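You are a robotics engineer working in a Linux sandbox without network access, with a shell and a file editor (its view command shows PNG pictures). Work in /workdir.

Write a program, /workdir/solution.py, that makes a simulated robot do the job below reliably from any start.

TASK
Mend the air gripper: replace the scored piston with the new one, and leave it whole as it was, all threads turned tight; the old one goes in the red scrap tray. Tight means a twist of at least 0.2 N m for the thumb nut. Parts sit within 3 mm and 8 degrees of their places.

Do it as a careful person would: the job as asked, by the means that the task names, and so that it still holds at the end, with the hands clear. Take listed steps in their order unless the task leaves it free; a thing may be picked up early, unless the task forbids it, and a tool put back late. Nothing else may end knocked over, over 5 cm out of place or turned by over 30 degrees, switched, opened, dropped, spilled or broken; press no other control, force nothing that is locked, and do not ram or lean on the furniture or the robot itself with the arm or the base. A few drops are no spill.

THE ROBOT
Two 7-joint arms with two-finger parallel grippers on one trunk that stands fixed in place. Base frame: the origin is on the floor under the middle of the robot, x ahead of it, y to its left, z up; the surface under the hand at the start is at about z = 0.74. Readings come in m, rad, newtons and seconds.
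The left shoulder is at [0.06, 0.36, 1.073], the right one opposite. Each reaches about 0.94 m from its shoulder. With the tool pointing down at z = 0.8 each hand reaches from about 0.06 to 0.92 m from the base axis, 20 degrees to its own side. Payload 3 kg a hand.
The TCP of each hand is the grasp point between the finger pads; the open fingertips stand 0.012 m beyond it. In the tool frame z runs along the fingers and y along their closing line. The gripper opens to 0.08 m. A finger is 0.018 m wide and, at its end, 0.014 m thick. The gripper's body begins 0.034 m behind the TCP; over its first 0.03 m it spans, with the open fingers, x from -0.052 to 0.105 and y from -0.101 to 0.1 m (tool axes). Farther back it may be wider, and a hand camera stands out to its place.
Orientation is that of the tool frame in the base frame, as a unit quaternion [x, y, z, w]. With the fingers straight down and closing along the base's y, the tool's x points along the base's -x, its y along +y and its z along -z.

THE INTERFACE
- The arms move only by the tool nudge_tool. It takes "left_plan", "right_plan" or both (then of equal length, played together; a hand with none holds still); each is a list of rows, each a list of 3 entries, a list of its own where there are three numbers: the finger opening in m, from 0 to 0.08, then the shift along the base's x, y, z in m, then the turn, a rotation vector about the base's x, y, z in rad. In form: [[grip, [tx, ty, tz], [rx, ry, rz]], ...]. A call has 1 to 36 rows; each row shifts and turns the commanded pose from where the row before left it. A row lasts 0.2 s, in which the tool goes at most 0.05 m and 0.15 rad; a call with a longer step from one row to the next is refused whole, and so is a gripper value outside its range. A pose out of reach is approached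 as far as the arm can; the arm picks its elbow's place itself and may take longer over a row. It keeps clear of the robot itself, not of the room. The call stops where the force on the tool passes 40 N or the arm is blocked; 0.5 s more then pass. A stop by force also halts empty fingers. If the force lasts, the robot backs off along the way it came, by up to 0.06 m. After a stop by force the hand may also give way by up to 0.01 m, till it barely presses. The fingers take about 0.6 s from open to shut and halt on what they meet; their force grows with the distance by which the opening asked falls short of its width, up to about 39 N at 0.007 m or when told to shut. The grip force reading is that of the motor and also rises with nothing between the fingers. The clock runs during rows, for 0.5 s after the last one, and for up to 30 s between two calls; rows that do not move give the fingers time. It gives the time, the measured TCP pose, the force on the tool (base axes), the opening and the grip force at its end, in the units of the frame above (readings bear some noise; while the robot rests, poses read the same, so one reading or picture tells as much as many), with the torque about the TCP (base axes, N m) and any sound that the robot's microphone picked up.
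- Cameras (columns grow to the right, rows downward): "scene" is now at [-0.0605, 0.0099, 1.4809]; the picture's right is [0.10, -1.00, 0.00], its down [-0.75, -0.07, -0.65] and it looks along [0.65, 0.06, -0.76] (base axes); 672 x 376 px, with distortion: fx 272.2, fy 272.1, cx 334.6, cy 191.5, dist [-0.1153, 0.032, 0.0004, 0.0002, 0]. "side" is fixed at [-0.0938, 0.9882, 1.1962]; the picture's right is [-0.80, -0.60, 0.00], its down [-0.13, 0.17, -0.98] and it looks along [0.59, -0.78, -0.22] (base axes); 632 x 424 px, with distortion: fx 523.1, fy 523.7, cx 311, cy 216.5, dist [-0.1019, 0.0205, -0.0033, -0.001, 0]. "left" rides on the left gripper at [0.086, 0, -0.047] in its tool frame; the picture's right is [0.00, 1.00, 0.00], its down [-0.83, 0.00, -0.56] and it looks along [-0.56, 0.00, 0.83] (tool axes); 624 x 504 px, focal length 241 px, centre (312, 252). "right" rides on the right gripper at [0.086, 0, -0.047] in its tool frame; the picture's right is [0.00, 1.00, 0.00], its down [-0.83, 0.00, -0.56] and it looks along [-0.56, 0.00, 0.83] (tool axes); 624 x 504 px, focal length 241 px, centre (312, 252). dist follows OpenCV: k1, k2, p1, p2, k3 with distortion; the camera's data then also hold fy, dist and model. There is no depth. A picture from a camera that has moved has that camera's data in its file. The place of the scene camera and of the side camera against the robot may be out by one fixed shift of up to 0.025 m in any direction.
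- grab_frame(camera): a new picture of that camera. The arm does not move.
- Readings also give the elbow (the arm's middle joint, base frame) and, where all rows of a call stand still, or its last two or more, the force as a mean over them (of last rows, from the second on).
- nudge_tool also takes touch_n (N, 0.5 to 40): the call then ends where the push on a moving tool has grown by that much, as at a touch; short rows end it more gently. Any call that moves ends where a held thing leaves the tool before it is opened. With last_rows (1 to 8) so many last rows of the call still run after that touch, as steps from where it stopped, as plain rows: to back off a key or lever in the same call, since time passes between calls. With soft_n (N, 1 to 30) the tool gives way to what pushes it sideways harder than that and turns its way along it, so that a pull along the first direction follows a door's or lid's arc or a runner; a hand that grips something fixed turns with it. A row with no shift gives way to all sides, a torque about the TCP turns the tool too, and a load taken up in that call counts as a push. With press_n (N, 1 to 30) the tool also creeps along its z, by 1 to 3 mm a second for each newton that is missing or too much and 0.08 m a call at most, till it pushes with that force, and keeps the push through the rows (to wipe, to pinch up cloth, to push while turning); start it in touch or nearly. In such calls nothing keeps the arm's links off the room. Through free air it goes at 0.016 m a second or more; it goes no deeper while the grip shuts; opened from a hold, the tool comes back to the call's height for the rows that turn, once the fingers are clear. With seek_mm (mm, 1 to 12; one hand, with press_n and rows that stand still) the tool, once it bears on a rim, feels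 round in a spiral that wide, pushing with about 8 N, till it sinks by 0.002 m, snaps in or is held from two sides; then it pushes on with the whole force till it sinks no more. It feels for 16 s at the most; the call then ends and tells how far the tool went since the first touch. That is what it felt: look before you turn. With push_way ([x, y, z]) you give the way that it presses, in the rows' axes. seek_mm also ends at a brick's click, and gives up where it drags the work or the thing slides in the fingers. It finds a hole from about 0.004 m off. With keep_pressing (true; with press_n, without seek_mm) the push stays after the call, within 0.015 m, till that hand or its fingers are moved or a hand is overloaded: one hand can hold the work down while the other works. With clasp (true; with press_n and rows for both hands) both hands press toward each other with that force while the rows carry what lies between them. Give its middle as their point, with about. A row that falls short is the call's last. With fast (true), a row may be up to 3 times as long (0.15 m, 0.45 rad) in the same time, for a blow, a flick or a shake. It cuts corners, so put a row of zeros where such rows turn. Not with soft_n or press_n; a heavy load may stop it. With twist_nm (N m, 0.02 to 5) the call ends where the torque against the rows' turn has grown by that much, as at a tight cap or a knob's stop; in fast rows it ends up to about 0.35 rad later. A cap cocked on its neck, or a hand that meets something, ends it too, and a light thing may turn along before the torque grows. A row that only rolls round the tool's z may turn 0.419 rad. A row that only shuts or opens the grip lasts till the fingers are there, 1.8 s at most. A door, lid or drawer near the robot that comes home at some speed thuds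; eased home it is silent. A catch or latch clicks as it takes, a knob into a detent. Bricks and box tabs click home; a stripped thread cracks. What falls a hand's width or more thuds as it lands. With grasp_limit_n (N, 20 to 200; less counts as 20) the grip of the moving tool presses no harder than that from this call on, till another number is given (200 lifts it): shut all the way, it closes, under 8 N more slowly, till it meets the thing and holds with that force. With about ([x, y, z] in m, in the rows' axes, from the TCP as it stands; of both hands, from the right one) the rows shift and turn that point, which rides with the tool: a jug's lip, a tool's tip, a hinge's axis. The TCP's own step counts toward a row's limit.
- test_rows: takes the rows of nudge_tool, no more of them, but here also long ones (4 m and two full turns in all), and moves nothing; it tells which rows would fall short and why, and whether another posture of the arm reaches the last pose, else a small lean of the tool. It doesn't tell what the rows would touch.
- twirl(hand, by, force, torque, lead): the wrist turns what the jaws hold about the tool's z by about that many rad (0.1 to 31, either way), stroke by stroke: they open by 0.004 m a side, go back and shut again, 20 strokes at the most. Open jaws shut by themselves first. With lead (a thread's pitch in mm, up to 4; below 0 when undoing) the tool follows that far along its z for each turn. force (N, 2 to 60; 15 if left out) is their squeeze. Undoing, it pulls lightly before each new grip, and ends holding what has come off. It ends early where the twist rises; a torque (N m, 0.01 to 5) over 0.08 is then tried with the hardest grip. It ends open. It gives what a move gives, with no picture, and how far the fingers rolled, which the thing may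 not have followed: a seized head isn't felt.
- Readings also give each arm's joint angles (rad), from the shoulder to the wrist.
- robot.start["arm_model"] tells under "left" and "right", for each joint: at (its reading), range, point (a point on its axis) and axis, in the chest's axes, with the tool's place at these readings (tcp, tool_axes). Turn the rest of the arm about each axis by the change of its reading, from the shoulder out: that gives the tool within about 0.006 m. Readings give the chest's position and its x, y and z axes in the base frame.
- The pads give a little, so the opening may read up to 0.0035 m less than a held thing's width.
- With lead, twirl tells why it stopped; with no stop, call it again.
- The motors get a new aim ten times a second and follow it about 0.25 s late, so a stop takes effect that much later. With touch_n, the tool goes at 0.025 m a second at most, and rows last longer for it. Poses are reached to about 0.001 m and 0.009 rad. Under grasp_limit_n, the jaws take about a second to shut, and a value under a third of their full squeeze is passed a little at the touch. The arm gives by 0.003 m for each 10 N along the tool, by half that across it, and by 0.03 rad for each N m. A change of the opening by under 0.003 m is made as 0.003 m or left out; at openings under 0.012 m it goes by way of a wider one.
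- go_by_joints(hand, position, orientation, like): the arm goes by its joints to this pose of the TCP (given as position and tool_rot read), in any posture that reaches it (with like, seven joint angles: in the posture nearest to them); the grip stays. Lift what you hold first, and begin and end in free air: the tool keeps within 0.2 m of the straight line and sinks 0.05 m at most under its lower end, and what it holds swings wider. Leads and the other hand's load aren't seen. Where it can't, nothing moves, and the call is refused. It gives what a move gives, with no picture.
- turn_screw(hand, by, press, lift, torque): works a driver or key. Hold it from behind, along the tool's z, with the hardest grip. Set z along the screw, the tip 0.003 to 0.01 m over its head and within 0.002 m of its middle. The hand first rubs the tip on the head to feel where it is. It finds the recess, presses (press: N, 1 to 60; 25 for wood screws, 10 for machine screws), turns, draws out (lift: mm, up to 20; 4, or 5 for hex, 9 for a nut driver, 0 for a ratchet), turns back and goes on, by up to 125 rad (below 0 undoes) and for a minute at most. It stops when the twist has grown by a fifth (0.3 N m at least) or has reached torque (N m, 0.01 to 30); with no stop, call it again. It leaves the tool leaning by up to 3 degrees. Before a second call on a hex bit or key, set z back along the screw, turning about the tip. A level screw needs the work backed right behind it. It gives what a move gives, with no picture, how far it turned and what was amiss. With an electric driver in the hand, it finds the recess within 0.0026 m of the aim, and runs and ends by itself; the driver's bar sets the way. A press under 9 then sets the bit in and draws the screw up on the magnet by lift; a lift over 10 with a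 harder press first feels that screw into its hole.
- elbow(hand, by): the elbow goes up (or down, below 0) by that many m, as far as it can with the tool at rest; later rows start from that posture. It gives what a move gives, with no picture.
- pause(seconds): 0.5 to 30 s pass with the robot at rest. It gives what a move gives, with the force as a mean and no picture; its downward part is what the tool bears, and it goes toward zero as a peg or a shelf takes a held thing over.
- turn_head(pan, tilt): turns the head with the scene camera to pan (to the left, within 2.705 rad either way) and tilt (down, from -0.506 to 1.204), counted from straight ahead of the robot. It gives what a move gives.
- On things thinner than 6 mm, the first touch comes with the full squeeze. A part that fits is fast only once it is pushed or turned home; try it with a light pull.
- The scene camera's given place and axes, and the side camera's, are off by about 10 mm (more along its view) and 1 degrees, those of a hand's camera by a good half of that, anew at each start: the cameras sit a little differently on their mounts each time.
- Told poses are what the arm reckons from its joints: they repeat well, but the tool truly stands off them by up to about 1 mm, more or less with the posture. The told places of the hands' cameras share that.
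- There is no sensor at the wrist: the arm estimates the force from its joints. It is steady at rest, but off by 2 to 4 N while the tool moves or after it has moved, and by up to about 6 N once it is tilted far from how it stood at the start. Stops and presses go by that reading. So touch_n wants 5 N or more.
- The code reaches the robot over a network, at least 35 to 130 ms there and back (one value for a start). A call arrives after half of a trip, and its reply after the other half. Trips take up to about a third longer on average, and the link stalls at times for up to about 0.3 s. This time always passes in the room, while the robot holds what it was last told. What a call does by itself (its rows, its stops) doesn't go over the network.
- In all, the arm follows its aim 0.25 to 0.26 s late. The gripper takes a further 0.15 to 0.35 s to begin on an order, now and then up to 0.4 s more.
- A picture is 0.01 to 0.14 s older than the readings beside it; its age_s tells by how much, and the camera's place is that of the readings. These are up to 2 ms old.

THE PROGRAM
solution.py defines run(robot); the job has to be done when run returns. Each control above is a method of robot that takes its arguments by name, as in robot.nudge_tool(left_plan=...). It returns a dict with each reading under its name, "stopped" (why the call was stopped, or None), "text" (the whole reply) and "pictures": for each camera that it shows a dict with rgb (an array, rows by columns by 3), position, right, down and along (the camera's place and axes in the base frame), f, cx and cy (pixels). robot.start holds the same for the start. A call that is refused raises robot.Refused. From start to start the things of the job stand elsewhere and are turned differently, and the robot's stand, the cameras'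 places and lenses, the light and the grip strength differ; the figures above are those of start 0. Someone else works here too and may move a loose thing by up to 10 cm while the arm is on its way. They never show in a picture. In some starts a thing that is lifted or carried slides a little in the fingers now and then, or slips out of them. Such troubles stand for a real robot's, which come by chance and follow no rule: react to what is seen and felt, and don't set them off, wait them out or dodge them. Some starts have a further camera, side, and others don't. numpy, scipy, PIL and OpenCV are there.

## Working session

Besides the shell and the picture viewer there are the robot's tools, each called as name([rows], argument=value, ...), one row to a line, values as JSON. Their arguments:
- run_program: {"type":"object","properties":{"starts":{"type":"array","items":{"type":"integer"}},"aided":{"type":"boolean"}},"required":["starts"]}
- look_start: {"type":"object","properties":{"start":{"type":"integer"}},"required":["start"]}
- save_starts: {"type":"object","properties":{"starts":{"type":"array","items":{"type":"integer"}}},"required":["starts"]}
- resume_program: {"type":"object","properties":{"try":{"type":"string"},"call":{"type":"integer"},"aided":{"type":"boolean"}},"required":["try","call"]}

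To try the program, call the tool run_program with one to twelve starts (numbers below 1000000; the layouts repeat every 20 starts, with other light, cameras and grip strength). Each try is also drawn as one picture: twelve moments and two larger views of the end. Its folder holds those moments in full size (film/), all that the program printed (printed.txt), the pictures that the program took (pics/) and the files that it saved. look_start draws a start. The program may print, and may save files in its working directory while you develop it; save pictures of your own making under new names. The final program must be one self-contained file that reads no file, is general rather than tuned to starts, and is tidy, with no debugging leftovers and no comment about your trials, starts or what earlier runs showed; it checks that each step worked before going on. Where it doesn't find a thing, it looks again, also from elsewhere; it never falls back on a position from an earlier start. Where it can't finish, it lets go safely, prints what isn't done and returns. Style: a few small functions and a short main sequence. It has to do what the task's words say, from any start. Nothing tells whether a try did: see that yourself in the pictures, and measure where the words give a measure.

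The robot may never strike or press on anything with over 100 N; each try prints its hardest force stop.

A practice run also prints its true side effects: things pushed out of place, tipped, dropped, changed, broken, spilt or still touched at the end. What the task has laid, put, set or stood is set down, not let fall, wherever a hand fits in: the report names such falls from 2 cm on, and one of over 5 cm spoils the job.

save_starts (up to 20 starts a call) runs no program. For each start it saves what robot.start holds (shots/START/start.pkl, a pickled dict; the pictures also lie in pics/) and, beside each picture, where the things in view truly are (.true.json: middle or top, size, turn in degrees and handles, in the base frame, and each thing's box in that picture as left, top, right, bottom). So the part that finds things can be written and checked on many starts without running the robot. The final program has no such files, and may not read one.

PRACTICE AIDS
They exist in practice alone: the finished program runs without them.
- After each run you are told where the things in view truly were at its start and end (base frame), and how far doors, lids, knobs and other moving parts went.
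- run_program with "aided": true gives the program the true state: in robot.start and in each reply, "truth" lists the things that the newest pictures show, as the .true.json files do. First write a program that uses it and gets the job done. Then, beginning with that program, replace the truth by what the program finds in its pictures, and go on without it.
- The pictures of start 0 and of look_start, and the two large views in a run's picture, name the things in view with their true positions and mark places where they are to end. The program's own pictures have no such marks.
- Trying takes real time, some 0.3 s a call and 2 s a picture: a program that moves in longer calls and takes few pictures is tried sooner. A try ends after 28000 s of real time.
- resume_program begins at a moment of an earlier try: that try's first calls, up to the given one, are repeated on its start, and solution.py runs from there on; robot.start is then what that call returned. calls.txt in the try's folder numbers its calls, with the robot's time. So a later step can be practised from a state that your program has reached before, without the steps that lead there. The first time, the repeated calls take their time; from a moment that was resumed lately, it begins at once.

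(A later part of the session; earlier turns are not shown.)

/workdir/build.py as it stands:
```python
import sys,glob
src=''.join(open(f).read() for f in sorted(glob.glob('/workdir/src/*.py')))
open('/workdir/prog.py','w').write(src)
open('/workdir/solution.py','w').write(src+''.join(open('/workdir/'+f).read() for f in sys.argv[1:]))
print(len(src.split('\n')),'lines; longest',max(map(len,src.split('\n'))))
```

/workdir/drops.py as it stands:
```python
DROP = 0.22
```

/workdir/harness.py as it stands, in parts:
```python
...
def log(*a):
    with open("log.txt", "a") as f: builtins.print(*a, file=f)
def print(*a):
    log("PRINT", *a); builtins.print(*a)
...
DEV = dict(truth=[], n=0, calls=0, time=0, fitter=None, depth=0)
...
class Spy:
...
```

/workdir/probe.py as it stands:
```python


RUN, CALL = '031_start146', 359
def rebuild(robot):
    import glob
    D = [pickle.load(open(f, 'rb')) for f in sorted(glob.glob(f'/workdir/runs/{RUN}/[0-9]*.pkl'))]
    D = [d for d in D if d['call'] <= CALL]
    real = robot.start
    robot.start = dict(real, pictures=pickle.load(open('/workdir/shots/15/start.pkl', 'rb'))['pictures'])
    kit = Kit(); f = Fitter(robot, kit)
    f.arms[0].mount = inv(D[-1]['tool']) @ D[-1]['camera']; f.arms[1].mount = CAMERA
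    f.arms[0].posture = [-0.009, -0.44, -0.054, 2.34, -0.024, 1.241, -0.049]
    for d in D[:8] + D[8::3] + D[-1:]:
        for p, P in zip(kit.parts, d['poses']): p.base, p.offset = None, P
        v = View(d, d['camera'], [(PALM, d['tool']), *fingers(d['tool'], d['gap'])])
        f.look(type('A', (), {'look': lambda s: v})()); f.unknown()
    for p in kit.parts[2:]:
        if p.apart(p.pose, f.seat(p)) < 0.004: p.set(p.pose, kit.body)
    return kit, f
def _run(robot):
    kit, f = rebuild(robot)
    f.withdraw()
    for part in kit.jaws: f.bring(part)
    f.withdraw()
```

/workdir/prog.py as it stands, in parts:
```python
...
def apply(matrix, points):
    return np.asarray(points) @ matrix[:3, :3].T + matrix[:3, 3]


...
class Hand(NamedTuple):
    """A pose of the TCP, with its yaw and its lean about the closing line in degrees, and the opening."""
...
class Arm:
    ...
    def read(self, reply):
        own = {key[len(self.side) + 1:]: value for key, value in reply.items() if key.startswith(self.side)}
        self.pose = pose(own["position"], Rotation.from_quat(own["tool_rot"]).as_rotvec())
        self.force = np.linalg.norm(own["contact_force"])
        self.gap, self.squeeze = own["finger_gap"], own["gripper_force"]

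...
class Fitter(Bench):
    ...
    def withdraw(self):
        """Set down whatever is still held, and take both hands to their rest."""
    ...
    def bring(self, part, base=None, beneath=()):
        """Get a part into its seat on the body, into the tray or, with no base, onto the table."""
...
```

resume_program(try="031_start146", call=359, aided=true)

```text
start 146: the program crashed; ended at 655 s after 0 calls; force stops 0; side effects: none; picture: runs/034_start146/film.png
truly, at the start (base frame, m): new piston middle [0.439, 0.031, 0.77], turned -68.0 degrees; guide plate middle [0.62, -0.05, 0.813], turned -90.0 degrees; brass wedge middle [0.62, -0.05, 0.82], turned -90.0 degrees; gripper jaw middle [0.62, -0.081, 0.847], turned -90.0 degrees; gripper jaw middle [0.62, -0.02, 0.847], turned 90.0 degrees; cover plate middle [0.62, -0.05, 0.834], turned -90.0 degrees; thumb nut middle [0.62, 0.02, 0.848], turned -90.0 degrees; thumb nut middle [0.62, -0.12, 0.848], turned -90.0 degrees; scrap top [0.61, -0.39, 0.744], turned -90.0 degrees; leaflet middle [0.787, -0.041, 0.873], turned -87.0 degrees; red scrap tray middle [0.61, -0.39, 0.757], turned -90.0 degrees
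truly, at the end (base frame, m): new piston middle [0.439, 0.031, 0.77], turned -68.0 degrees; guide plate middle [0.62, -0.05, 0.813], turned -90.0 degrees; brass wedge middle [0.62, -0.05, 0.82], turned -90.0 degrees; gripper jaw middle [0.62, -0.081, 0.847], turned -90.0 degrees; gripper jaw middle [0.361, 0.093, 0.779], turned 91.0 degrees; cover plate middle [0.451, 0.194, 0.744], turned -90.0 degrees; thumb nut middle [0.56, 0.21, 0.75], turned -92.0 degrees; thumb nut middle [0.441, -0.21, 0.75], turned -92.0 degrees; scrap top [0.61, -0.39, 0.744], turned -90.0 degrees; leaflet middle [0.787, -0.041, 0.873], turned -87.0 degrees
Traceback (most recent call last):
  File "solution.py", line 1134, in run
    DEV['t0'] = time.time(); DEV['rng'] = np.random.default_rng(int(robot.start['pictures']['left']['rgb'].sum()))
                                                                    ~~~~~~~~~~~~~~~~~~~~~~~^^^^^^^^
KeyError: 'left'
```

```bash
cd /workdir; cat >> probe.py <<'EOF'
def run(robot):
    DEV['t0'] = time.time(); DEV['rng'] = np.random.default_rng(0)
    try: _run(Spy(robot))
    except Exception as e: log(traceback.format_exc()); print("CRASH", traceback.format_exc())
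EOF
python3 build.py harness.py probe.py
```

```text
1048 lines; longest 119
```

resume_program(try="031_start146", call=359, aided=true)

```text
start 146: the program ran to its end; ended at 738 s after 50 calls; force stops 0; side effects: none; picture: runs/035_start146/film.png
truly, at the start (base frame, m): new piston middle [0.439, 0.031, 0.77], turned -68.0 degrees; guide plate middle [0.62, -0.05, 0.813], turned -90.0 degrees; brass wedge middle [0.62, -0.05, 0.82], turned -90.0 degrees; gripper jaw middle [0.62, -0.081, 0.847], turned -90.0 degrees; gripper jaw middle [0.62, -0.02, 0.847], turned 90.0 degrees; cover plate middle [0.62, -0.05, 0.834], turned -90.0 degrees; thumb nut middle [0.62, 0.02, 0.848], turned -90.0 degrees; thumb nut middle [0.62, -0.12, 0.848], turned -90.0 degrees; scrap top [0.61, -0.39, 0.744], turned -90.0 degrees; leaflet middle [0.787, -0.041, 0.873], turned -87.0 degrees; red scrap tray middle [0.61, -0.39, 0.757], turned -90.0 degrees
truly, at the end (base frame, m): new piston middle [0.439, 0.031, 0.77], turned -68.0 degrees; guide plate middle [0.62, -0.05, 0.813], turned -90.0 degrees; brass wedge middle [0.62, -0.05, 0.82], turned -90.0 degrees; gripper jaw middle [0.42, -0.106, 0.779], turned -91.0 degrees; gripper jaw middle [0.361, 0.093, 0.779], turned 91.0 degrees; cover plate middle [0.451, 0.194, 0.744], turned -90.0 degrees; thumb nut middle [0.56, 0.21, 0.75], turned -92.0 degrees; thumb nut middle [0.441, -0.21, 0.75], turned -92.0 degrees; scrap top [0.61, -0.39, 0.744], turned -90.0 degrees
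```

```bash
cd /workdir; head -24 runs/035_start146/log.txt | cut -c1-170; sed -i "s/^RUN, CALL = .*/RUN, CALL = '031_start155', 1275/; s/    f.withdraw()\n    for part in kit.jaws: f.bring(part)//" probe.py; python3 - <<'EOF'
s=open('/workdir/probe.py').read()
s=s.replace("""    f.withdraw()
    for part in kit.jaws: f.bring(part)
""","""    f.tight.add(kit.nuts[1])
    try: f.bring(kit.nuts[0]); f.bring(kit.nuts[0], kit.body, beneath=kit.nuts[1:])
    except Stuck as e: print(e)
""")
open('/workdir/probe.py','w').write(s)
EOF
python3 build.py harness.py probe.py
```

```text
    . c1 t=657.9 l p=[359.1 95.0 867.5] e=[-0.2 1.3 -232.5] y-7 l-4 F=[-0 -1 -1] gap=79.8 sq=0  STOP None
  unwind from [0.49 0.35 0.33 2.19 2.85 -0.57 -2.23] t=657.9
  UNWOUND left [350.0 600.2 1100.5] [-0.24 -0.60 -0.39 2.53 -0.23 1.19 -0.48] t=665.1 None
    . c4 t=666.3 r p=[350.1 -600.0 1100.0] e=[0.0 -0.1 0.0] y0 l0 F=[0 0 0] gap=80.1 sq=0  
    . c5 t=667.6 r p=[350.0 -600.0 1100.0] e=[0.0 0.0 0.0] y0 l0 F=[0 0 0] gap=80.1 sq=0  
  unwind from [-0.23 -0.61 -0.41 2.53 -0.24 1.19 -0.48] t=667.6
  UNWOUND right [350.0 -600.0 1100.0] [-0.23 -0.61 -0.41 2.53 -0.24 1.19 -0.48] t=669.2 None
BRING jaw -> None t=669.2 c7 wall=12
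  examine jaw [361 93 789]
    . c9 t=673.2 l p=[360.7 92.7 884.6] e=[-0.1 -0.5 -0.3] y0 l0 F=[-0 1 0] gap=79.8 sq=0  
   pic 1 c11
    . c13 t=678.0 l p=[361.2 92.9 884.2] e=[0.4 -0.3 -0.7] y-90 l0 F=[0 -0 1] gap=79.8 sq=0  
   pic 2 c15
  fit 0.52 moved 2.7 jaw at [360 92 787] h-3 t1 ERR [-0.7 -1.4 8.0] true y91.0 t0
  anyhow 0.84 jaw at [361 92 779] h1 t0 ERR [-0.4 -0.6 -0.3] true y91.0 t0
  examined -> 0.84 jaw at [361 92 779] h1 t0 ERR [-0.4 -0.6 -0.3] true y91.0 t0
 found jaw at [361 93 779] h1 t0 ERR [-0.3 -0.5 0.0] true y91.0 t0
BRING jaw -> None t=679.1 c15 wall=28
  examine jaw [619 -81 847]
    . c17 t=689.8 l p=[618.9 -80.8 942.1] e=[-0.5 0.1 -0.9] y0 l0 F=[-2 -0 0] gap=79.8 sq=0  
   pic 3 c19
    . c21 t=694.6 l p=[619.7 -80.4 942.3] e=[0.3 0.5 -0.7] y-90 l0 F=[-1 -1 -1] gap=79.8 sq=0  
   pic 4 c23
  fit 0.71 moved 0.5 jaw at [620 -81 847] h-179 t0 ERR [-0.5 -0.2 -0.4] true y-90.0 t0
1048 lines; longest 119
```

resume_program(try="031_start155", call=1275, aided=true)

```text
start 155: the program ran to its end; ended at 2906 s after 175 calls; force stops 0; side effects: none; picture: runs/036_start155/film.png
truly, at the start (base frame, m): new piston middle [0.422, 0.058, 0.77], turned 113.0 degrees; guide plate middle [0.57, 0.05, 0.813], turned -90.0 degrees; brass wedge middle [0.57, 0.05, 0.82], turned -90.0 degrees; gripper jaw middle [0.57, 0.019, 0.847], turned -90.0 degrees; gripper jaw middle [0.57, 0.08, 0.847], turned 90.0 degrees; cover plate middle [0.57, 0.05, 0.834], turned -90.0 degrees; thumb nut middle [0.57, 0.12, 0.848], turned -90.0 degrees; thumb nut middle [0.57, -0.02, 0.848], turned -90.0 degrees; scrap top [0.56, -0.29, 0.744], turned -90.0 degrees; leaflet middle [0.781, 0.136, 0.873], turned -106.0 degrees; red scrap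 tray middle [0.56, -0.29, 0.757], turned -90.0 degrees
truly, at the end (base frame, m): new piston middle [0.57, 0.05, 0.794], turned 114.0 degrees; guide plate middle [0.57, 0.05, 0.813], turned -90.0 degrees; brass wedge middle [0.57, 0.051, 0.82], turned -90.0 degrees; gripper jaw middle [0.57, 0.017, 0.847], turned -90.0 degrees; gripper jaw middle [0.57, 0.081, 0.847], turned 90.0 degrees; cover plate middle [0.57, 0.05, 0.834], turned 90.0 degrees; thumb nut middle [0.57, 0.12, 0.848], turned -39.0 degrees; thumb nut middle [0.57, -0.02, 0.848], turned 178.0 degrees; scored piston middle [0.558, -0.277, 0.758], turned 80.0 degrees; scrap top [0.56, -0.291, 0.744], turned -90.0 degrees
Trying again: the left hand was stopped on its way, or has lost its load.
```

```bash
cd /workdir; python3 build.py; grep -v '^   pic\|unwind\|UNWOUND\|^  examine \|^  fit' runs/036_start155/log.txt | cut -c1-190 | head -80; grep twirl runs/036_start155/log.txt
```

```text
1048 lines; longest 119
BRING thumb nut -> None t=0 c0 wall=4
    . c1 t=2532.6 r p=[349.8 -599.8 1100.2] e=[-0.2 0.2 0.2] y0 l0 F=[0 -1 0] gap=79.4 sq=0  
    . c3 t=2536.1 l p=[569.6 147.9 900.5] e=[0.2 0.1 0.0] y0 l0 F=[0 1 -2] gap=80.0 sq=0  
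    . c7 t=2540.9 l p=[569.1 147.7 840.6] e=[-0.3 -0.1 0.4] y-90 l0 F=[1 0 -1] gap=80.0 sq=0  
  examined -> 0.76 thumb nut at [569 148 763] h-102 t179 ERR [-0.8 -0.3 -0.4] true y90.0 t180
 found thumb nut at [569 148 763] h-103 t179 ERR [-0.8 -0.3 -0.4] true y90.0 t180
  MAKE_ROOM thumb nut: []
    . c11 t=2560.5 l p=[599.3 153.9 868.2] e=[0.1 -0.8 0.6] y-90 l-25 F=[1 0 -2] gap=2.8 sq=0  
    . c12 t=2564.9 l p=[599.8 154.8 779.1] e=[0.6 0.1 2.3] y-90 l-25 F=[-1 1 4] gap=2.8 sq=0  
    . c13 t=2570.5 l p=[479.6 155.5 775.0] e=[0.4 0.8 -1.8] y-90 l-25 F=[2 0 -2] gap=2.8 sq=0  
    . c14 t=2571.4 l p=[489.2 154.6 775.7] e=[-0.0 -0.1 -1.1] y-90 l-25 F=[-2 0 -3] gap=2.8 sq=0  
  PUSHED True 0 thumb nut at [450 148 761] h-103 t179 ERR [-36.4 4.5 8.9] true y90.0 t90
    . c16 t=2575.4 l p=[450.2 148.8 839.0] e=[0.6 0.3 -0.2] y0 l0 F=[-0 -0 -2] gap=80.0 sq=0  
    . c20 t=2580.1 l p=[449.3 148.4 839.0] e=[-0.3 -0.1 -0.2] y-90 l0 F=[1 1 -1] gap=80.0 sq=0  
  anyhow 0.77 thumb nut at [486 143 751] h-4 t89 ERR [0.4 -1.1 -1.2] true y90.0 t90
  examined -> 0.77 thumb nut at [486 143 751] h-4 t89 ERR [0.4 -1.1 -1.2] true y90.0 t90
 found thumb nut at [486 143 751] h-4 t89 ERR [0.4 -1.1 -1.2] true y90.0 t90
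    . c24 t=2586.8 l p=[487.5 142.9 829.3] e=[1.0 -0.0 0.0] y0 l0 F=[-0 -1 -2] gap=80.0 sq=0  
    . c28 t=2591.6 l p=[486.3 142.8 870.6] e=[-0.2 -0.1 0.1] y-90 l0 F=[-1 -0 -2] gap=80.0 sq=0  
  examined -> 0.79 thumb nut at [486 143 750] h-5 t89 ERR [0.3 -0.9 -1.7] true y90.0 t90
 found thumb nut at [486 143 750] h-5 t89 ERR [0.3 -0.9 -1.7] true y90.0 t90
  STOCK thumb nut: []
    . c32 t=2596.7 l p=[494.9 142.8 801.5] e=[-0.4 -0.4 0.1] y0 l-12 F=[-1 -1 -1] gap=45.0 sq=0  
    . c33 t=2599.4 l p=[495.3 142.7 753.9] e=[0.0 -0.5 -0.5] y0 l-12 F=[0 1 -2] gap=45.0 sq=0  
    . c34 t=2601.3 l p=[495.3 142.9 753.9] e=[0.0 -0.3 -0.5] y0 l-12 F=[0 0 -1] gap=24.2 sq=41  
    . c36 t=2603.8 l p=[495.4 143.0 791.5] e=[0.1 -0.2 0.1] y0 l-12 F=[-0 1 -3] gap=24.2 sq=41  
    . c37 t=2607.0 l p=[370.4 109.7 768.6] e=[0.4 -0.3 0.3] y-90 l-25 F=[1 0 -2] gap=24.2 sq=41  
  hold SLID 0.99 vs 1.14 by 4.4 thumb nut at [370 121 765] h-89 t78 ERR [-2.6 0.4 0.8] true y-3.0 t77
    . c41 t=2609.9 l p=[370.7 109.4 768.6] e=[0.7 -0.6 0.3] y-90 l-25 F=[-0 -0 -3] gap=24.2 sq=41  
    . c42 t=2610.9 l p=[371.0 99.9 767.0] e=[1.0 -0.1 0.7] y-90 l-23 F=[1 0 -2] gap=24.2 sq=41  
  hold ok 1.12 vs 1.12 by 0.0 thumb nut at [371 112 763] h-90 t79 ERR [-2.4 1.0 1.4] true y-2.0 t79
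    . c45 t=2615.0 l p=[369.6 99.7 757.0] e=[-0.4 -0.3 10.7] y-90 l-23 F=[1 1 -2] gap=24.2 sq=41  STOP stopped in row 9 (left hand): the force on the tool changed by as much
  lowered ok short 0.7
    . c46 t=2616.2 l p=[370.0 100.0 757.0] e=[0.4 0.3 0.0] y-90 l-23 F=[2 -0 -3] gap=44.3 sq=0  
    . c48 t=2619.3 l p=[368.7 107.7 858.3] e=[-0.7 -4.0 26.2] y0 l-0 F=[-1 0 -2] gap=80.0 sq=0  STOP None
PRINT Trying again: the left hand was stopped on its way, or has lost its load.
    . c49 t=2620.5 l p=[368.9 108.5 861.6] e=[0.2 0.8 -238.4] y-39 l-11 F=[-0 -0 -3] gap=80.0 sq=0  STOP None
    . c52 t=2628.4 r p=[350.2 -599.8 1100.3] e=[0.2 0.2 0.3] y0 l0 F=[-1 -1 1] gap=79.4 sq=0  
    . c53 t=2629.7 r p=[350.2 -599.8 1100.3] e=[0.2 0.2 0.3] y0 l0 F=[-1 -1 1] gap=79.4 sq=0  
    . c56 t=2632.4 r p=[349.5 -600.5 1100.3] e=[-0.5 -0.5 0.3] y0 l0 F=[-1 -2 1] gap=79.4 sq=0  
    . c58 t=2636.6 l p=[370.0 112.6 832.0] e=[0.6 0.9 -0.1] y0 l0 F=[0 -1 -2] gap=80.0 sq=0  
    . c62 t=2641.3 l p=[369.9 111.5 832.4] e=[0.5 -0.2 0.3] y-90 l0 F=[1 1 -1] gap=80.0 sq=0  
  anyhow 0.88 thumb nut at [372 108 752] h-1 t91 ERR [-0.2 -0.7 -1.3] true y0.0 t90
  examined -> 0.88 thumb nut at [372 108 752] h-1 t91 ERR [-0.2 -0.7 -1.3] true y0.0 t90
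 found thumb nut at [372 108 752] h-1 t91 ERR [-0.2 -0.7 -1.3] true y0.0 t90
  STOCK thumb nut: []
    . c66 t=2647.8 l p=[371.8 99.8 799.9] e=[0.1 0.5 0.8] y-91 l50 F=[-3 -0 -1] gap=44.0 sq=0  
    . c67 t=2650.4 l p=[371.4 99.8 755.4] e=[-0.3 0.5 0.5] y-91 l50 F=[-3 1 -0] gap=44.0 sq=0  
    . c68 t=2652.3 l p=[371.4 100.0 755.3] e=[-0.3 0.7 0.4] y-91 l50 F=[-4 -1 -0] gap=24.5 sq=41  
    . c70 t=2653.8 l p=[371.4 99.2 765.8] e=[-0.3 -0.1 -0.6] y-91 l50 F=[-3 -0 -2] gap=24.5 sq=41  
    . c71 t=2656.7 l p=[370.2 131.0 771.4] e=[0.2 1.0 0.5] y-90 l-27 F=[1 1 -4] gap=24.5 sq=41  
  hold ok 1.38 vs 1.42 by 0.0 thumb nut at [370 129 763] h0 t14 ERR [-1.4 -2.3 1.6] true y-13.0 t12
    . c74 t=2660.8 l p=[369.7 130.6 762.1] e=[-0.3 0.6 11.2] y-90 l-27 F=[0 1 -2] gap=24.5 sq=41  STOP stopped in row 9 (left hand): the force on the tool changed by as much
  lowered ok short 1.2
    . c75 t=2662.2 l p=[369.7 130.6 762.1] e=[0.0 0.0 0.0] y-91 l-28 F=[0 1 -3] gap=44.3 sq=0  
    . c77 t=2666.1 l p=[369.7 128.6 831.9] e=[0.0 -0.2 0.0] y0 l0 F=[-1 0 -2] gap=80.0 sq=0  
    . c81 t=2671.3 l p=[369.4 128.6 832.1] e=[-0.3 -0.2 0.2] y-90 l0 F=[-0 1 -2] gap=80.0 sq=0  
  anyhow 0.85 thumb nut at [370 134 750] h-0 t0 ERR [-1.4 -0.3 0.3] true y-14.0 t0
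  examined -> 0.85 thumb nut at [370 134 750] h-0 t0 ERR [-1.4 -0.3 0.3] true y-14.0 t0
 found thumb nut at [370 134 750] h-0 t0 ERR [-1.4 -0.3 0.5] true y-14.0 t0
BRING thumb nut -> air gripper t=2672.5 c83 wall=226
    . c85 t=2678.4 l p=[369.7 134.0 829.0] e=[0.1 0.3 -0.1] y0 l0 F=[-1 1 -1] gap=80.0 sq=0  
    . c89 t=2683.6 l p=[369.1 133.6 829.1] e=[-0.5 -0.1 -0.0] y-90 l0 F=[1 -1 -1] gap=80.0 sq=0  
  examined -> 0.81 thumb nut at [369 134 750] h1 t0 ERR [-1.6 -0.2 0.2] true y-14.0 t0
 found thumb nut at [369 134 750] h-0 t0 ERR [-1.7 -0.1 0.5] true y-14.0 t0
    . c93 t=2687.4 l p=[369.5 133.7 793.4] e=[0.2 -0.2 -0.4] y-90 l0 F=[1 -1 -1] gap=44.0 sq=0  
    . c94 t=2689.6 l p=[369.8 134.2 759.2] e=[0.5 0.3 -0.3] y-90 l0 F=[1 -0 -1] gap=44.0 sq=0  
    . c95 t=2691.4 l p=[369.7 133.6 759.2] e=[0.4 -0.3 -0.3] y-90 l0 F=[0 0 -2] gap=24.5 sq=41  
    . c97 t=2692.8 l p=[368.9 133.9 769.2] e=[-0.4 0.0 0.0] y-90 l0 F=[0 -1 -3] gap=24.5 sq=41  
    . c98 t=2695.8 l p=[569.3 118.8 878.5] e=[-0.5 0.1 -0.7] y-90 l-0 F=[-2 0 -2] gap=24.2 sq=41  
  hold ok 1.23 vs 1.27 by 0.0 thumb nut at [569 119 870] h0 t0 ERR [0.1 0.0 3.8] true y-14.0 t1
    . c101 t=2700.1 l p=[570.1 119.6 868.9] e=[0.3 0.9 6.7] y-90 l-0 F=[0 0 -1] gap=24.2 sq=41  STOP stopped in row 10 (left hand): the force on the tool changed by as muc
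  lowered BLOCKED short 3.7
  SEEK to [570.1 119.6 868.9] stopped in row 2 (left hand): it sank and bears again, or is held from two sides; the commanded pose is now th
    . c103 t=2706.2 l p=[570.1 119.6 868.9] e=[0.0 0.0 6.7] y-90 l-0 F=[1 1 -1] gap=24.2 sq=40  STOP stopped in row 4 (left hand): the force on the tool changed by as much
  lowered BLOCKED short 3.7
  SEEK to [570.0 119.6 868.8] stopped in row 2 (left hand): it sank and bears again, or is held from two sides; the commanded pose is now th
    . c105 t=2712.3 l p=[570.0 119.6 868.8] e=[0.0 0.0 9.6] y-90 l-0 F=[2 -0 -2] gap=24.2 sq=41  STOP stopped in row 5 (left hand): the force on the tool changed by as much
  lowered ok short 3.6
    . c106 t=2713.3 l p=[570.1 119.5 868.8] e=[0.1 -0.1 1.0] y-90 l0 F=[2 1 1] gap=24.2 sq=41  
  twirl False rolled 1.606 yaw -134 t=2816.4 None
  twirl False rolled 1.606 yaw -133 t=2826.6 None
  twirl False rolled 1.606 yaw -134 t=2836.8 None
  twirl False rolled 1.606 yaw -133 t=2847.0 None
  twirl True rolled 0.017 yaw -47 t=2862.5 the twist at the wrist rose to the torque asked for
  twirl True rolled 0.192 yaw -58 t=2883.1 the twist at the wrist rose to the torque asked for
```

```bash
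cd /workdir; cat > t47.py <<'EOF'
import glob,re,numpy as np,prog as S
rows=[]
for f in sorted(glob.glob('runs/0[1-3]*_start*/log.txt')):
    L=[l for l in open(f) if l.startswith('    . ') or 'UNWOUND' in l]
    P=[re.search(r'c(\d+) t=\S+ (\w) p=\[(\S+) (\S+) (\S+)\] e=\[.*?\] y(\S+) l(\S+) F.*gap=(\S+) sq=(\S+)',l) for l in L]
    for k in range(1,len(L)-1):
        a,b=P[k],P[k+1]
        if not(a and b) or a[2]!=b[2] or 'STOP None' in L[k]: continue
        h=S.Hand(*(float(a[i])/1000 for i in (3,4,5)),float(a[6]),float(a[7])); s=1 if a[2]=='l' else -1
        w=np.linalg.norm(S.apply(h.pose,(0,0,-0.2))[:2]*(1,s)-S.SHOULDER); r=np.linalg.norm(np.array(h[:2])*(1,s)-S.SHOULDER)
        flip='STOP None' in L[k+1]
        if flip and 'STOP None' not in L[k-1] and not any('STOP None' in l for l in L[max(0,k-8):k]): print(f[5:18],'c'+a[1],a[2],np.round(h[:5],3).tolist(),'-> y',b[6],'l',b[7],'sq',b[9],'wrist %.3f r %.3f'%(w,r),'end z',b[5])
        if abs(h.lean)>15 and h.z<0.85 and abs(float(b[7])-h.lean)>15 and r-w>0.025: rows.append((w,r-w,flip))
rows=np.array(rows)
for lo in np.arange(0.3,0.7,0.03):
    m=(rows[:,0]>=lo)&(rows[:,0]<lo+0.03); print('%.2f'%lo,m.sum(),rows[m,2].sum())
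EOF
python3 t47.py
```

```text
020_start48/l c451 r [0.309, 0.24, 0.795, -90.0, 0.0] -> y -90 l -0 sq 50 wrist 0.650 r 0.650 end z 794.9
020_start50/l c609 l [0.29, -0.08, 0.784, -91.0, -40.0] -> y 0 l 0 sq 0 wrist 0.389 r 0.497 end z 973.1
022_start68/l c891 r [0.31, 0.247, 0.869, -45.0, 0.0] -> y -75 l 0 sq 0 wrist 0.657 r 0.657 end z 859.8
022_start71/l c454 r [0.35, 0.257, 0.842, -90.0, 0.0] -> y 92 l 25 sq 0 wrist 0.682 r 0.682 end z 841.1
024_start77/l c1063 l [0.37, -0.02, 0.84, -90.0, -40.0] -> y 0 l 0 sq 0 wrist 0.400 r 0.491 end z 976.1
024_start87/l c691 l [0.47, 0.14, 0.8, 0.0, -40.0] -> y 0 l -40 sq 48 wrist 0.357 r 0.465 end z 795.9
024_start88/l c460 r [0.31, 0.248, 0.861, -45.0, 0.0] -> y -75 l 0 sq 0 wrist 0.657 r 0.657 end z 860.2
031_start140/ c766 l [0.369, 0.08, 0.762, -90.0, -28.0] -> y 0 l 0 sq 0 wrist 0.361 r 0.417 end z 859.5
031_start146/ c357 l [0.361, 0.089, 0.792, -89.0, -40.0] -> y 0 l 0 sq 0 wrist 0.330 r 0.405 end z 865.6
031_start147/ c285 l [0.466, -0.171, 0.799, 91.0, -25.0] -> y 91 l -25 sq 0 wrist 0.738 r 0.669 end z 799.1
036_start155/ c46 l [0.37, 0.1, 0.757, -90.0, -23.0] -> y 0 l -0 sq 0 wrist 0.359 r 0.405 end z 858.3
0.30 2 0.0
0.33 9 2.0
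0.36 14 2.0
0.39 10 1.0
0.42 9 0.0
0.45 9 0.0
0.48 23 0.0
0.51 6 0.0
0.54 8 0.0
0.57 3 0.0
0.60 6 0.0
0.63 1 0.0
0.66 1 0.0
0.69 0 0.0
```

```bash
cd /workdir; cp -r src src_037; python3 build.py harness.py; timeout 400 python3 mock2.py; tail -1 /tmp/mk/log.txt; grep -c 'CRASH\|not mended\|Traceback\|HOOK' /tmp/mk/log.txt; python3 build.py harness.py drops.py
```

```text
1048 lines; longest 119
END 288.0 calls 599 wall 7 cpu 8
0
1048 lines; longest 119
```

run_program(starts=[148,149,150,151,152,153,156,158,160,166,175,177], aided=true)

```text
start 148: the program ran to its end; ended at 1337 s after 738 calls; force stops 0; side effects: none; picture: runs/037_start148/film.png
truly, at the start (base frame, m): new piston middle [0.31, 0.248, 0.77], turned 90.0 degrees; guide plate middle [0.57, 0.0, 0.813], turned -90.0 degrees; brass wedge middle [0.57, 0.0, 0.82], turned -90.0 degrees; gripper jaw middle [0.57, -0.031, 0.847], turned -90.0 degrees; gripper jaw middle [0.57, 0.03, 0.847], turned 90.0 degrees; cover plate middle [0.57, 0.0, 0.834], turned -90.0 degrees; thumb nut middle [0.57, 0.07, 0.848], turned -90.0 degrees; thumb nut middle [0.57, -0.07, 0.848], turned -90.0 degrees; scrap top [0.56, -0.34, 0.744], turned -90.0 degrees; red scrap tray middle [0.56, -0.34, 0.757], turned -90.0 degrees; leaflet middle [0.809, 0.095, 0.873], turned -74.0 degrees
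truly, at the end (base frame, m): new piston middle [0.31, 0.248, 0.77], turned 90.0 degrees; guide plate middle [0.57, 0.0, 0.813], turned -90.0 degrees; brass wedge middle [0.57, 0.0, 0.82], turned -91.0 degrees; gripper jaw middle [0.468, -0.173, 0.752], turned -46.0 degrees; gripper jaw middle [0.369, 0.005, 0.779], turned 99.0 degrees; cover plate middle [0.447, 0.237, 0.744], turned 98.0 degrees; thumb nut middle [0.371, 0.09, 0.75], turned -90.0 degrees; thumb nut middle [0.371, -0.101, 0.75], turned -91.0 degrees; scrap top [0.56, -0.34, 0.744], turned -90.0 degrees
Trying again: the left hand was stopped on its way, or has lost its load.
Trying again: the fingers have not closed on the cover plate.
Trying again: the left hand was stopped on its way, or has lost its load.
Trying again: the left hand was stopped on its way, or has lost its load.
Trying again: the left hand was stopped on its way, or has lost its load.
Trying again: the left hand was stopped on its way, or has lost its load.
Trying again: the left hand was stopped on its way, or has lost its load.
Trying again: the left hand was stopped on its way, or has lost its load.
Trying again: the left hand was stopped on its way, or has lost its load.
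The air gripper is not mended: the jaw is not in its place.

start 149: the program ran to its end; ended at 1576 s after 888 calls; force stops 0; side effects: none; picture: runs/037_start149/film.png
truly, at the start (base frame, m): new piston middle [0.408, 0.084, 0.77], turned -4.0 degrees; guide plate middle [0.57, 0.05, 0.813], turned -90.0 degrees; brass wedge middle [0.57, 0.05, 0.82], turned -90.0 degrees; gripper jaw middle [0.57, 0.019, 0.847], turned -90.0 degrees; gripper jaw middle [0.57, 0.081, 0.847], turned 90.0 degrees; cover plate middle [0.57, 0.05, 0.834], turned -90.0 degrees; thumb nut middle [0.57, 0.12, 0.848], turned -90.0 degrees; thumb nut middle [0.57, -0.02, 0.848], turned -90.0 degrees; scrap top [0.56, -0.29, 0.744], turned -90.0 degrees; red scrap tray middle [0.56, -0.29, 0.757], turned -90.0 degrees; leaflet middle [0.811, 0.141, 0.873], turned -78.0 degrees
truly, at the end (base frame, m): new piston middle [0.57, 0.05, 0.794], turned -4.0 degrees; guide plate middle [0.57, 0.05, 0.813], turned -90.0 degrees; brass wedge middle [0.57, 0.05, 0.82], turned -90.0 degrees; gripper jaw middle [0.57, 0.019, 0.847], turned -90.0 degrees; gripper jaw middle [0.57, 0.081, 0.847], turned 90.0 degrees; cover plate middle [0.57, 0.05, 0.834], turned -90.0 degrees; thumb nut middle [0.57, 0.12, 0.848], turned -22.0 degrees; thumb nut middle [0.57, -0.02, 0.848], turned -111.0 degrees; scored piston middle [0.561, -0.291, 0.774], turned -90.0 degrees; scrap top [0.56, -0.29, 0.744], turned -90.0 degrees
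Trying again: the left hand was stopped on its way, or has lost its load.
Trying again: the left hand was stopped on its way, or has lost its load.
Trying again: the left hand was stopped on its way, or has lost its load.
Trying again: the left hand was stopped on its way, or has lost its load.

start 150: the program ran to its end; ended at 1566 s after 831 calls; force stops 0; side effects: none; picture: runs/037_start150/film.png
truly, at the start (base frame, m): new piston middle [0.572, 0.385, 0.77], turned -122.0 degrees; guide plate middle [0.57, 0.1, 0.813], turned -90.0 degrees; brass wedge middle [0.57, 0.1, 0.82], turned -90.0 degrees; gripper jaw middle [0.57, 0.069, 0.847], turned -90.0 degrees; gripper jaw middle [0.57, 0.131, 0.847], turned 90.0 degrees; cover plate middle [0.57, 0.1, 0.834], turned -90.0 degrees; thumb nut middle [0.57, 0.17, 0.848], turned -90.0 degrees; thumb nut middle [0.57, 0.03, 0.848], turned -90.0 degrees; scrap top [0.56, -0.24, 0.744], turned -90.0 degrees; red scrap tray middle [0.56, -0.24, 0.757], turned -90.0 degrees; leaflet middle [0.867, 0.204, 0.873], turned -88.0 degrees
truly, at the end (base frame, m): new piston middle [0.57, 0.1, 0.794], turned -122.0 degrees; guide plate middle [0.57, 0.1, 0.813], turned -90.0 degrees; brass wedge middle [0.57, 0.1, 0.82], turned -89.0 degrees; gripper jaw middle [0.57, 0.069, 0.847], turned -90.0 degrees; gripper jaw middle [0.57, 0.13, 0.847], turned 90.0 degrees; cover plate middle [0.57, 0.1, 0.834], turned -90.0 degrees; thumb nut middle [0.57, 0.17, 0.848], turned -115.0 degrees; thumb nut middle [0.57, 0.03, 0.848], turned 110.0 degrees; scored piston middle [0.56, -0.24, 0.774], turned -90.0 degrees; scrap top [0.56, -0.24, 0.744], turned -90.0 degrees
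Trying again: the left hand was stopped on its way, or has lost its load.
Trying again: the left hand was stopped on its way, or has lost its load.
Trying again: the left hand was stopped on its way, or has lost its load.

start 151: the program ran to its end; ended at 1455 s after 799 calls; force stops 0; side effects: none; picture: runs/037_start151/film.png
truly, at the start (base frame, m): new piston middle [0.512, 0.195, 0.77], turned -114.0 degrees; guide plate middle [0.57, 0.05, 0.813], turned -90.0 degrees; brass wedge middle [0.57, 0.05, 0.82], turned -90.0 degrees; gripper jaw middle [0.57, 0.019, 0.847], turned -90.0 degrees; gripper jaw middle [0.57, 0.08, 0.847], turned 90.0 degrees; cover plate middle [0.57, 0.05, 0.834], turned -90.0 degrees; thumb nut middle [0.57, 0.12, 0.848], turned -90.0 degrees; thumb nut middle [0.57, -0.02, 0.848], turned -90.0 degrees; scrap top [0.56, -0.29, 0.744], turned -90.0 degrees; red scrap tray middle [0.56, -0.29, 0.757], turned -90.0 degrees; leaflet middle [0.86, 0.032, 0.873], turned -105.0 degrees
truly, at the end (base frame, m): new piston middle [0.57, 0.05, 0.794], turned -129.0 degrees; guide plate middle [0.57, 0.05, 0.813], turned -90.0 degrees; brass wedge middle [0.57, 0.05, 0.82], turned -90.0 degrees; gripper jaw middle [0.57, 0.02, 0.847], turned -90.0 degrees; gripper jaw middle [0.57, 0.08, 0.847], turned 90.0 degrees; cover plate middle [0.571, 0.05, 0.834], turned -90.0 degrees; thumb nut middle [0.57, 0.12, 0.848], turned -116.0 degrees; thumb nut middle [0.57, -0.02, 0.848], turned -115.0 degrees; scored piston middle [0.561, -0.289, 0.774], turned -90.0 degrees; scrap top [0.56, -0.29, 0.744], turned -90.0 degrees
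Trying again: the left hand was stopped on its way, or has lost its load.

start 152: the program ran to its end; ended at 2556 s after 1396 calls; force stops 0; side effects: none; picture: runs/037_start152/film.png
truly, at the start (base frame, m): new piston middle [0.625, 0.257, 0.77], turned -164.0 degrees; guide plate middle [0.62, 0.1, 0.813], turned -90.0 degrees; brass wedge middle [0.62, 0.1, 0.82], turned -90.0 degrees; gripper jaw middle [0.62, 0.069, 0.847], turned -90.0 degrees; gripper jaw middle [0.62, 0.13, 0.847], turned 90.0 degrees; cover plate middle [0.62, 0.1, 0.834], turned -90.0 degrees; thumb nut middle [0.62, 0.17, 0.848], turned -90.0 degrees; thumb nut middle [0.62, 0.03, 0.848], turned -90.0 degrees; scrap top [0.61, -0.24, 0.744], turned -90.0 degrees; red scrap tray middle [0.61, -0.24, 0.757], turned -90.0 degrees
truly, at the end (base frame, m): new piston middle [0.62, 0.1, 0.794], turned -164.0 degrees; guide plate middle [0.62, 0.1, 0.813], turned -90.0 degrees; brass wedge middle [0.62, 0.101, 0.82], turned -90.0 degrees; gripper jaw middle [0.62, 0.07, 0.847], turned -90.0 degrees; gripper jaw middle [0.62, 0.13, 0.847], turned 90.0 degrees; cover plate middle [0.619, 0.1, 0.834], turned -90.0 degrees; thumb nut middle [0.62, 0.17, 0.848], turned -118.0 degrees; thumb nut middle [0.62, 0.03, 0.848], turned -134.0 degrees; scored piston middle [0.61, -0.241, 0.774], turned -90.0 degrees; scrap top [0.61, -0.24, 0.744], turned -90.0 degrees
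Trying again: the left hand was stopped on its way, or has lost its load.
Trying again: the left hand was stopped on its way, or has lost its load.
Trying again: the left hand was stopped on its way, or has lost its load.
Trying again: the jaw could not be set down as planned.
Trying again: the left hand was stopped on its way, or has lost its load.
Trying again: the fingers have not closed on the wedge.
Trying again: the left hand was stopped on its way, or has lost its load.
Trying again: the left hand was stopped on its way, or has lost its load.
Trying again: the left hand has met something on its way down.
Trying again: the left hand was stopped on its way, or has lost its load.

start 153: the program ran to its end; ended at 1701 s after 937 calls; force stops 0; side effects: none; picture: runs/037_start153/film.png
truly, at the start (base frame, m): new piston middle [0.544, 0.221, 0.77], turned -11.0 degrees; guide plate middle [0.62, 0.1, 0.813], turned -90.0 degrees; brass wedge middle [0.62, 0.1, 0.82], turned -90.0 degrees; gripper jaw middle [0.62, 0.069, 0.847], turned -90.0 degrees; gripper jaw middle [0.62, 0.13, 0.847], turned 90.0 degrees; cover plate middle [0.62, 0.1, 0.834], turned -90.0 degrees; thumb nut middle [0.62, 0.17, 0.848], turned -90.0 degrees; thumb nut middle [0.62, 0.03, 0.848], turned -90.0 degrees; scrap top [0.61, -0.24, 0.744], turned -90.0 degrees; red scrap tray middle [0.61, -0.24, 0.757], turned -90.0 degrees; leaflet middle [0.788, 0.239, 0.873], turned -89.0 degrees
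truly, at the end (base frame, m): new piston middle [0.62, 0.1, 0.794], turned -11.0 degrees; guide plate middle [0.62, 0.099, 0.813], turned -90.0 degrees; brass wedge middle [0.62, 0.1, 0.82], turned -90.0 degrees; gripper jaw middle [0.62, 0.069, 0.847], turned -90.0 degrees; gripper jaw middle [0.62, 0.13, 0.847], turned 90.0 degrees; cover plate middle [0.62, 0.099, 0.834], turned -90.0 degrees; thumb nut middle [0.62, 0.17, 0.848], turned -116.0 degrees; thumb nut middle [0.62, 0.03, 0.848], turned -114.0 degrees; scored piston middle [0.61, -0.24, 0.774], turned 108.0 degrees; scrap top [0.61, -0.24, 0.744], turned -90.0 degrees
Trying again: the left hand was stopped on its way, or has lost its load.
Trying again: the right hand was stopped on its way, or has lost its load.
Trying again: the right hand was stopped on its way, or has lost its load.
Trying again: the left hand was stopped on its way, or has lost its load.

start 156: the program ran to its end; ended at 1495 s after 820 calls; force stops 1, the hardest at 40 N; side effects: none; picture: runs/037_start156/film.png
truly, at the start (base frame, m): new piston middle [0.563, 0.367, 0.77], turned 85.0 degrees; guide plate middle [0.62, 0.1, 0.813], turned -90.0 degrees; brass wedge middle [0.62, 0.1, 0.82], turned -90.0 degrees; gripper jaw middle [0.62, 0.069, 0.847], turned -90.0 degrees; gripper jaw middle [0.62, 0.131, 0.847], turned 90.0 degrees; cover plate middle [0.62, 0.1, 0.834], turned -90.0 degrees; thumb nut middle [0.62, 0.17, 0.848], turned -90.0 degrees; thumb nut middle [0.62, 0.03, 0.848], turned -90.0 degrees; scrap top [0.61, -0.24, 0.744], turned -90.0 degrees; red scrap tray middle [0.61, -0.24, 0.757], turned -90.0 degrees; leaflet middle [0.821, 0.169, 0.873], turned -89.0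 degrees
truly, at the end (base frame, m): new piston middle [0.62, 0.101, 0.794], turned 89.0 degrees; guide plate middle [0.62, 0.1, 0.813], turned -90.0 degrees; brass wedge middle [0.62, 0.101, 0.82], turned -90.0 degrees; gripper jaw middle [0.62, 0.07, 0.847], turned -90.0 degrees; gripper jaw middle [0.62, 0.131, 0.847], turned 90.0 degrees; cover plate middle [0.62, 0.101, 0.834], turned -90.0 degrees; thumb nut middle [0.62, 0.17, 0.848], turned -131.0 degrees; thumb nut middle [0.62, 0.03, 0.848], turned -68.0 degrees; scored piston middle [0.61, -0.239, 0.774], turned -90.0 degrees; scrap top [0.61, -0.24, 0.744], turned -90.0 degrees
Trying again: the left hand was stopped on its way, or has lost its load.
Trying again: the left hand was stopped on its way, or has lost its load.

start 158: the program ran to its end; ended at 1806 s after 982 calls; force stops 0; side effects: none; picture: runs/037_start158/film.png
truly, at the start (base frame, m): new piston middle [0.58, 0.241, 0.77], turned -80.0 degrees; guide plate middle [0.62, 0.0, 0.813], turned -90.0 degrees; brass wedge middle [0.62, 0.0, 0.82], turned -90.0 degrees; gripper jaw middle [0.62, -0.031, 0.847], turned -90.0 degrees; gripper jaw middle [0.62, 0.03, 0.847], turned 90.0 degrees; cover plate middle [0.62, 0.0, 0.834], turned -90.0 degrees; thumb nut middle [0.62, 0.07, 0.848], turned -90.0 degrees; thumb nut middle [0.62, -0.07, 0.848], turned -90.0 degrees; scrap top [0.61, -0.34, 0.744], turned -90.0 degrees; leaflet middle [0.844, 0.073, 0.873], turned -110.0 degrees; red scrap tray middle [0.61, -0.34, 0.757], turned -90.0 degrees
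truly, at the end (base frame, m): new piston middle [0.62, 0.0, 0.794], turned -149.0 degrees; guide plate middle [0.619, -0.001, 0.813], turned -90.0 degrees; brass wedge middle [0.619, 0.0, 0.82], turned -91.0 degrees; gripper jaw middle [0.62, -0.031, 0.847], turned -90.0 degrees; gripper jaw middle [0.62, 0.029, 0.847], turned 89.0 degrees; cover plate middle [0.62, 0.0, 0.834], turned -90.0 degrees; thumb nut middle [0.62, 0.07, 0.848], turned -113.0 degrees; thumb nut middle [0.62, -0.07, 0.848], turned -116.0 degrees; scored piston middle [0.609, -0.341, 0.774], turned -90.0 degrees; scrap top [0.61, -0.34, 0.744], turned -90.0 degrees
Trying again: the left hand was stopped on its way, or has lost its load.
Trying again: the left hand was stopped on its way, or has lost its load.
Trying again: the fingers have not closed on the new piston.
Trying again: the left hand was stopped on its way, or has lost its load.
Trying again: the left hand was stopped on its way, or has lost its load.

start 160: the program ran to its end; ended at 1712 s after 986 calls; force stops 1, the hardest at 40 N; side effects: none; picture: runs/037_start160/film.png
truly, at the start (base frame, m): new piston middle [0.652, 0.164, 0.77], turned 118.0 degrees; guide plate middle [0.57, 0.15, 0.813], turned -90.0 degrees; brass wedge middle [0.57, 0.15, 0.82], turned -90.0 degrees; gripper jaw middle [0.57, 0.119, 0.847], turned -90.0 degrees; gripper jaw middle [0.57, 0.18, 0.847], turned 90.0 degrees; cover plate middle [0.57, 0.15, 0.834], turned -90.0 degrees; thumb nut middle [0.57, 0.22, 0.848], turned -90.0 degrees; thumb nut middle [0.57, 0.08, 0.848], turned -90.0 degrees; scrap top [0.56, -0.19, 0.744], turned -90.0 degrees; red scrap tray middle [0.56, -0.19, 0.757], turned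 -90.0 degrees; leaflet middle [0.83, 0.179, 0.873], turned -78.0 degrees
truly, at the end (base frame, m): new piston middle [0.57, 0.15, 0.794], turned 111.0 degrees; guide plate middle [0.57, 0.15, 0.813], turned -90.0 degrees; brass wedge middle [0.571, 0.15, 0.82], turned 90.0 degrees; gripper jaw middle [0.57, 0.118, 0.847], turned -91.0 degrees; gripper jaw middle [0.57, 0.18, 0.847], turned 90.0 degrees; cover plate middle [0.571, 0.15, 0.834], turned -90.0 degrees; thumb nut middle [0.57, 0.22, 0.848], turned -117.0 degrees; thumb nut middle [0.57, 0.08, 0.848], turned -64.0 degrees; scored piston middle [0.56, -0.191, 0.774], turned -89.0 degrees; scrap top [0.56, -0.19, 0.744], turned -90.0 degrees
Trying again: the left hand was stopped on its way, or has lost its load.
Trying again: the left hand was stopped on its way, or has lost its load.
Trying again: the left hand was stopped on its way, or has lost its load.
Trying again: the left hand was stopped on its way, or has lost its load.
Trying again: the left hand was stopped on its way, or has lost its load.
Trying again: the left hand was stopped on its way, or has lost its load.

start 166: the program ran to its end; ended at 1807 s after 1027 calls; force stops 0; side effects: none; picture: runs/037_start166/film.png
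truly, at the start (base frame, m): new piston middle [0.439, 0.031, 0.77], turned -68.0 degrees; guide plate middle [0.62, -0.05, 0.813], turned -90.0 degrees; brass wedge middle [0.62, -0.05, 0.82], turned -90.0 degrees; gripper jaw middle [0.62, -0.081, 0.847], turned -90.0 degrees; gripper jaw middle [0.62, -0.02, 0.847], turned 90.0 degrees; cover plate middle [0.62, -0.05, 0.834], turned -90.0 degrees; thumb nut middle [0.62, 0.02, 0.848], turned -90.0 degrees; thumb nut middle [0.62, -0.12, 0.848], turned -90.0 degrees; scrap top [0.61, -0.39, 0.744], turned -90.0 degrees; red scrap tray middle [0.61, -0.39, 0.757], turned -90.0 degrees; leaflet middle [0.787, -0.041, 0.873], turned -87.0 degrees
truly, at the end (base frame, m): new piston middle [0.62, -0.051, 0.794], turned -69.0 degrees; guide plate middle [0.62, -0.05, 0.813], turned -90.0 degrees; brass wedge middle [0.62, -0.051, 0.82], turned -90.0 degrees; gripper jaw middle [0.621, -0.082, 0.847], turned -90.0 degrees; gripper jaw middle [0.62, -0.02, 0.847], turned 90.0 degrees; cover plate middle [0.62, -0.05, 0.834], turned -89.0 degrees; thumb nut middle [0.62, 0.02, 0.848], turned -121.0 degrees; thumb nut middle [0.62, -0.12, 0.848], turned -40.0 degrees; scored piston middle [0.61, -0.389, 0.774], turned -89.0 degrees; scrap top [0.61, -0.39, 0.744], turned -90.0 degrees
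Trying again: the left hand was stopped on its way, or has lost its load.
Trying again: the left hand was stopped on its way, or has lost its load.
Trying again: the left hand was stopped on its way, or has lost its load.
Trying again: the left hand was stopped on its way, or has lost its load.
Trying again: the left hand was stopped on its way, or has lost its load.
Trying again: the left hand has met something on its way down.

start 175: the program ran to its end; ended at 2486 s after 1398 calls; force stops 0; side effects: none; picture: runs/037_start175/film.png
truly, at the start (base frame, m): new piston middle [0.422, 0.058, 0.77], turned 113.0 degrees; guide plate middle [0.57, 0.05, 0.813], turned -90.0 degrees; brass wedge middle [0.57, 0.05, 0.82], turned -90.0 degrees; gripper jaw middle [0.57, 0.019, 0.847], turned -90.0 degrees; gripper jaw middle [0.57, 0.08, 0.847], turned 90.0 degrees; cover plate middle [0.57, 0.05, 0.834], turned -90.0 degrees; thumb nut middle [0.57, 0.12, 0.848], turned -90.0 degrees; thumb nut middle [0.57, -0.02, 0.848], turned -90.0 degrees; scrap top [0.56, -0.29, 0.744], turned -90.0 degrees; leaflet middle [0.781, 0.136, 0.873], turned -106.0 degrees; red scrap tray middle [0.56, -0.29, 0.757], turned -90.0 degrees
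truly, at the end (base frame, m): new piston middle [0.57, 0.049, 0.794], turned 119.0 degrees; guide plate middle [0.57, 0.049, 0.813], turned -90.0 degrees; brass wedge middle [0.57, 0.05, 0.82], turned -92.0 degrees; gripper jaw middle [0.355, 0.098, 0.779], turned 180.0 degrees; gripper jaw middle [0.39, -0.035, 0.779], turned 90.0 degrees; cover plate middle [0.439, 0.225, 0.744], turned -90.0 degrees; thumb nut middle [0.571, 0.319, 0.75], turned -90.0 degrees; thumb nut middle [0.411, -0.138, 0.75], turned -90.0 degrees; scored piston middle [0.561, -0.29, 0.774], turned -91.0 degrees; scrap top [0.56, -0.29, 0.744], turned -90.0 degrees
Trying again: the left hand was stopped on its way, or has lost its load.
Trying again: the left hand was stopped on its way, or has lost its load.
Trying again: the left hand was stopped on its way, or has lost its load.
Trying again: the left hand was stopped on its way, or has lost its load.
Trying again: the fingers have not closed on the jaw.
Trying again: the left hand was stopped on its way, or has lost its load.
Trying again: the left hand was stopped on its way, or has lost its load.
Trying again: the left hand was stopped on its way, or has lost its load.
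Trying again: the right hand was stopped on its way, or has lost its load.
Trying again: the left hand was stopped on its way, or has lost its load.
Trying again: the left hand was stopped on its way, or has lost its load.
Trying again: the left hand was stopped on its way, or has lost its load.
Trying again: the left hand was stopped on its way, or has lost its load.
Trying again: the left hand was stopped on its way, or has lost its load.
Trying again: the left hand was stopped on its way, or has lost its load.
The air gripper is not mended: the jaw is not in its place.

start 177: the program ran to its end; ended at 2485 s after 1428 calls; force stops 0; side effects: none; picture: runs/037_start177/film.png
truly, at the start (base frame, m): new piston middle [0.387, 0.052, 0.77], turned -118.0 degrees; guide plate middle [0.57, -0.05, 0.813], turned -90.0 degrees; brass wedge middle [0.57, -0.05, 0.82], turned -90.0 degrees; gripper jaw middle [0.57, -0.081, 0.847], turned -90.0 degrees; gripper jaw middle [0.57, -0.019, 0.847], turned 90.0 degrees; cover plate middle [0.57, -0.05, 0.834], turned -90.0 degrees; thumb nut middle [0.57, 0.02, 0.848], turned -90.0 degrees; thumb nut middle [0.57, -0.12, 0.848], turned -90.0 degrees; scrap top [0.56, -0.39, 0.744], turned -90.0 degrees; red scrap tray middle [0.56, -0.39, 0.757], turned -90.0 degrees; leaflet middle [0.748, -0.051, 0.873], turned -95.0 degrees
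truly, at the end (base frame, m): new piston middle [0.57, -0.05, 0.794], turned -119.0 degrees; guide plate middle [0.57, -0.049, 0.813], turned -90.0 degrees; brass wedge middle [0.57, -0.049, 0.82], turned 91.0 degrees; gripper jaw middle [0.57, -0.08, 0.847], turned -90.0 degrees; gripper jaw middle [0.57, -0.02, 0.847], turned 90.0 degrees; cover plate middle [0.57, -0.049, 0.834], turned 90.0 degrees; thumb nut middle [0.57, 0.02, 0.848], turned -30.0 degrees; thumb nut middle [0.57, -0.12, 0.848], turned -85.0 degrees; scored piston middle [0.559, -0.39, 0.774], turned -90.0 degrees; scrap top [0.56, -0.39, 0.744], turned -90.0 degrees
Trying again: the left hand was stopped on its way, or has lost its load.
Trying again: the left hand was stopped on its way, or has lost its load.
Trying again: the left hand was stopped on its way, or has lost its load.
Trying again: the left hand was stopped on its way, or has lost its load.
Trying again: the left hand was stopped on its way, or has lost its load.
Trying again: the left hand was stopped on its way, or has lost its load.
Trying again: the right hand was stopped on its way, or has lost its load.
Trying again: the left hand was stopped on its way, or has lost its load.
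Trying again: the left hand was stopped on its way, or has lost its load.
Trying again: the left hand was stopped on its way, or has lost its load.
Trying again: the left hand was stopped on its way, or has lost its load.
Trying again: the left hand was stopped on its way, or has lost its load.
Trying again: the left hand was stopped on its way, or has lost its load.
```

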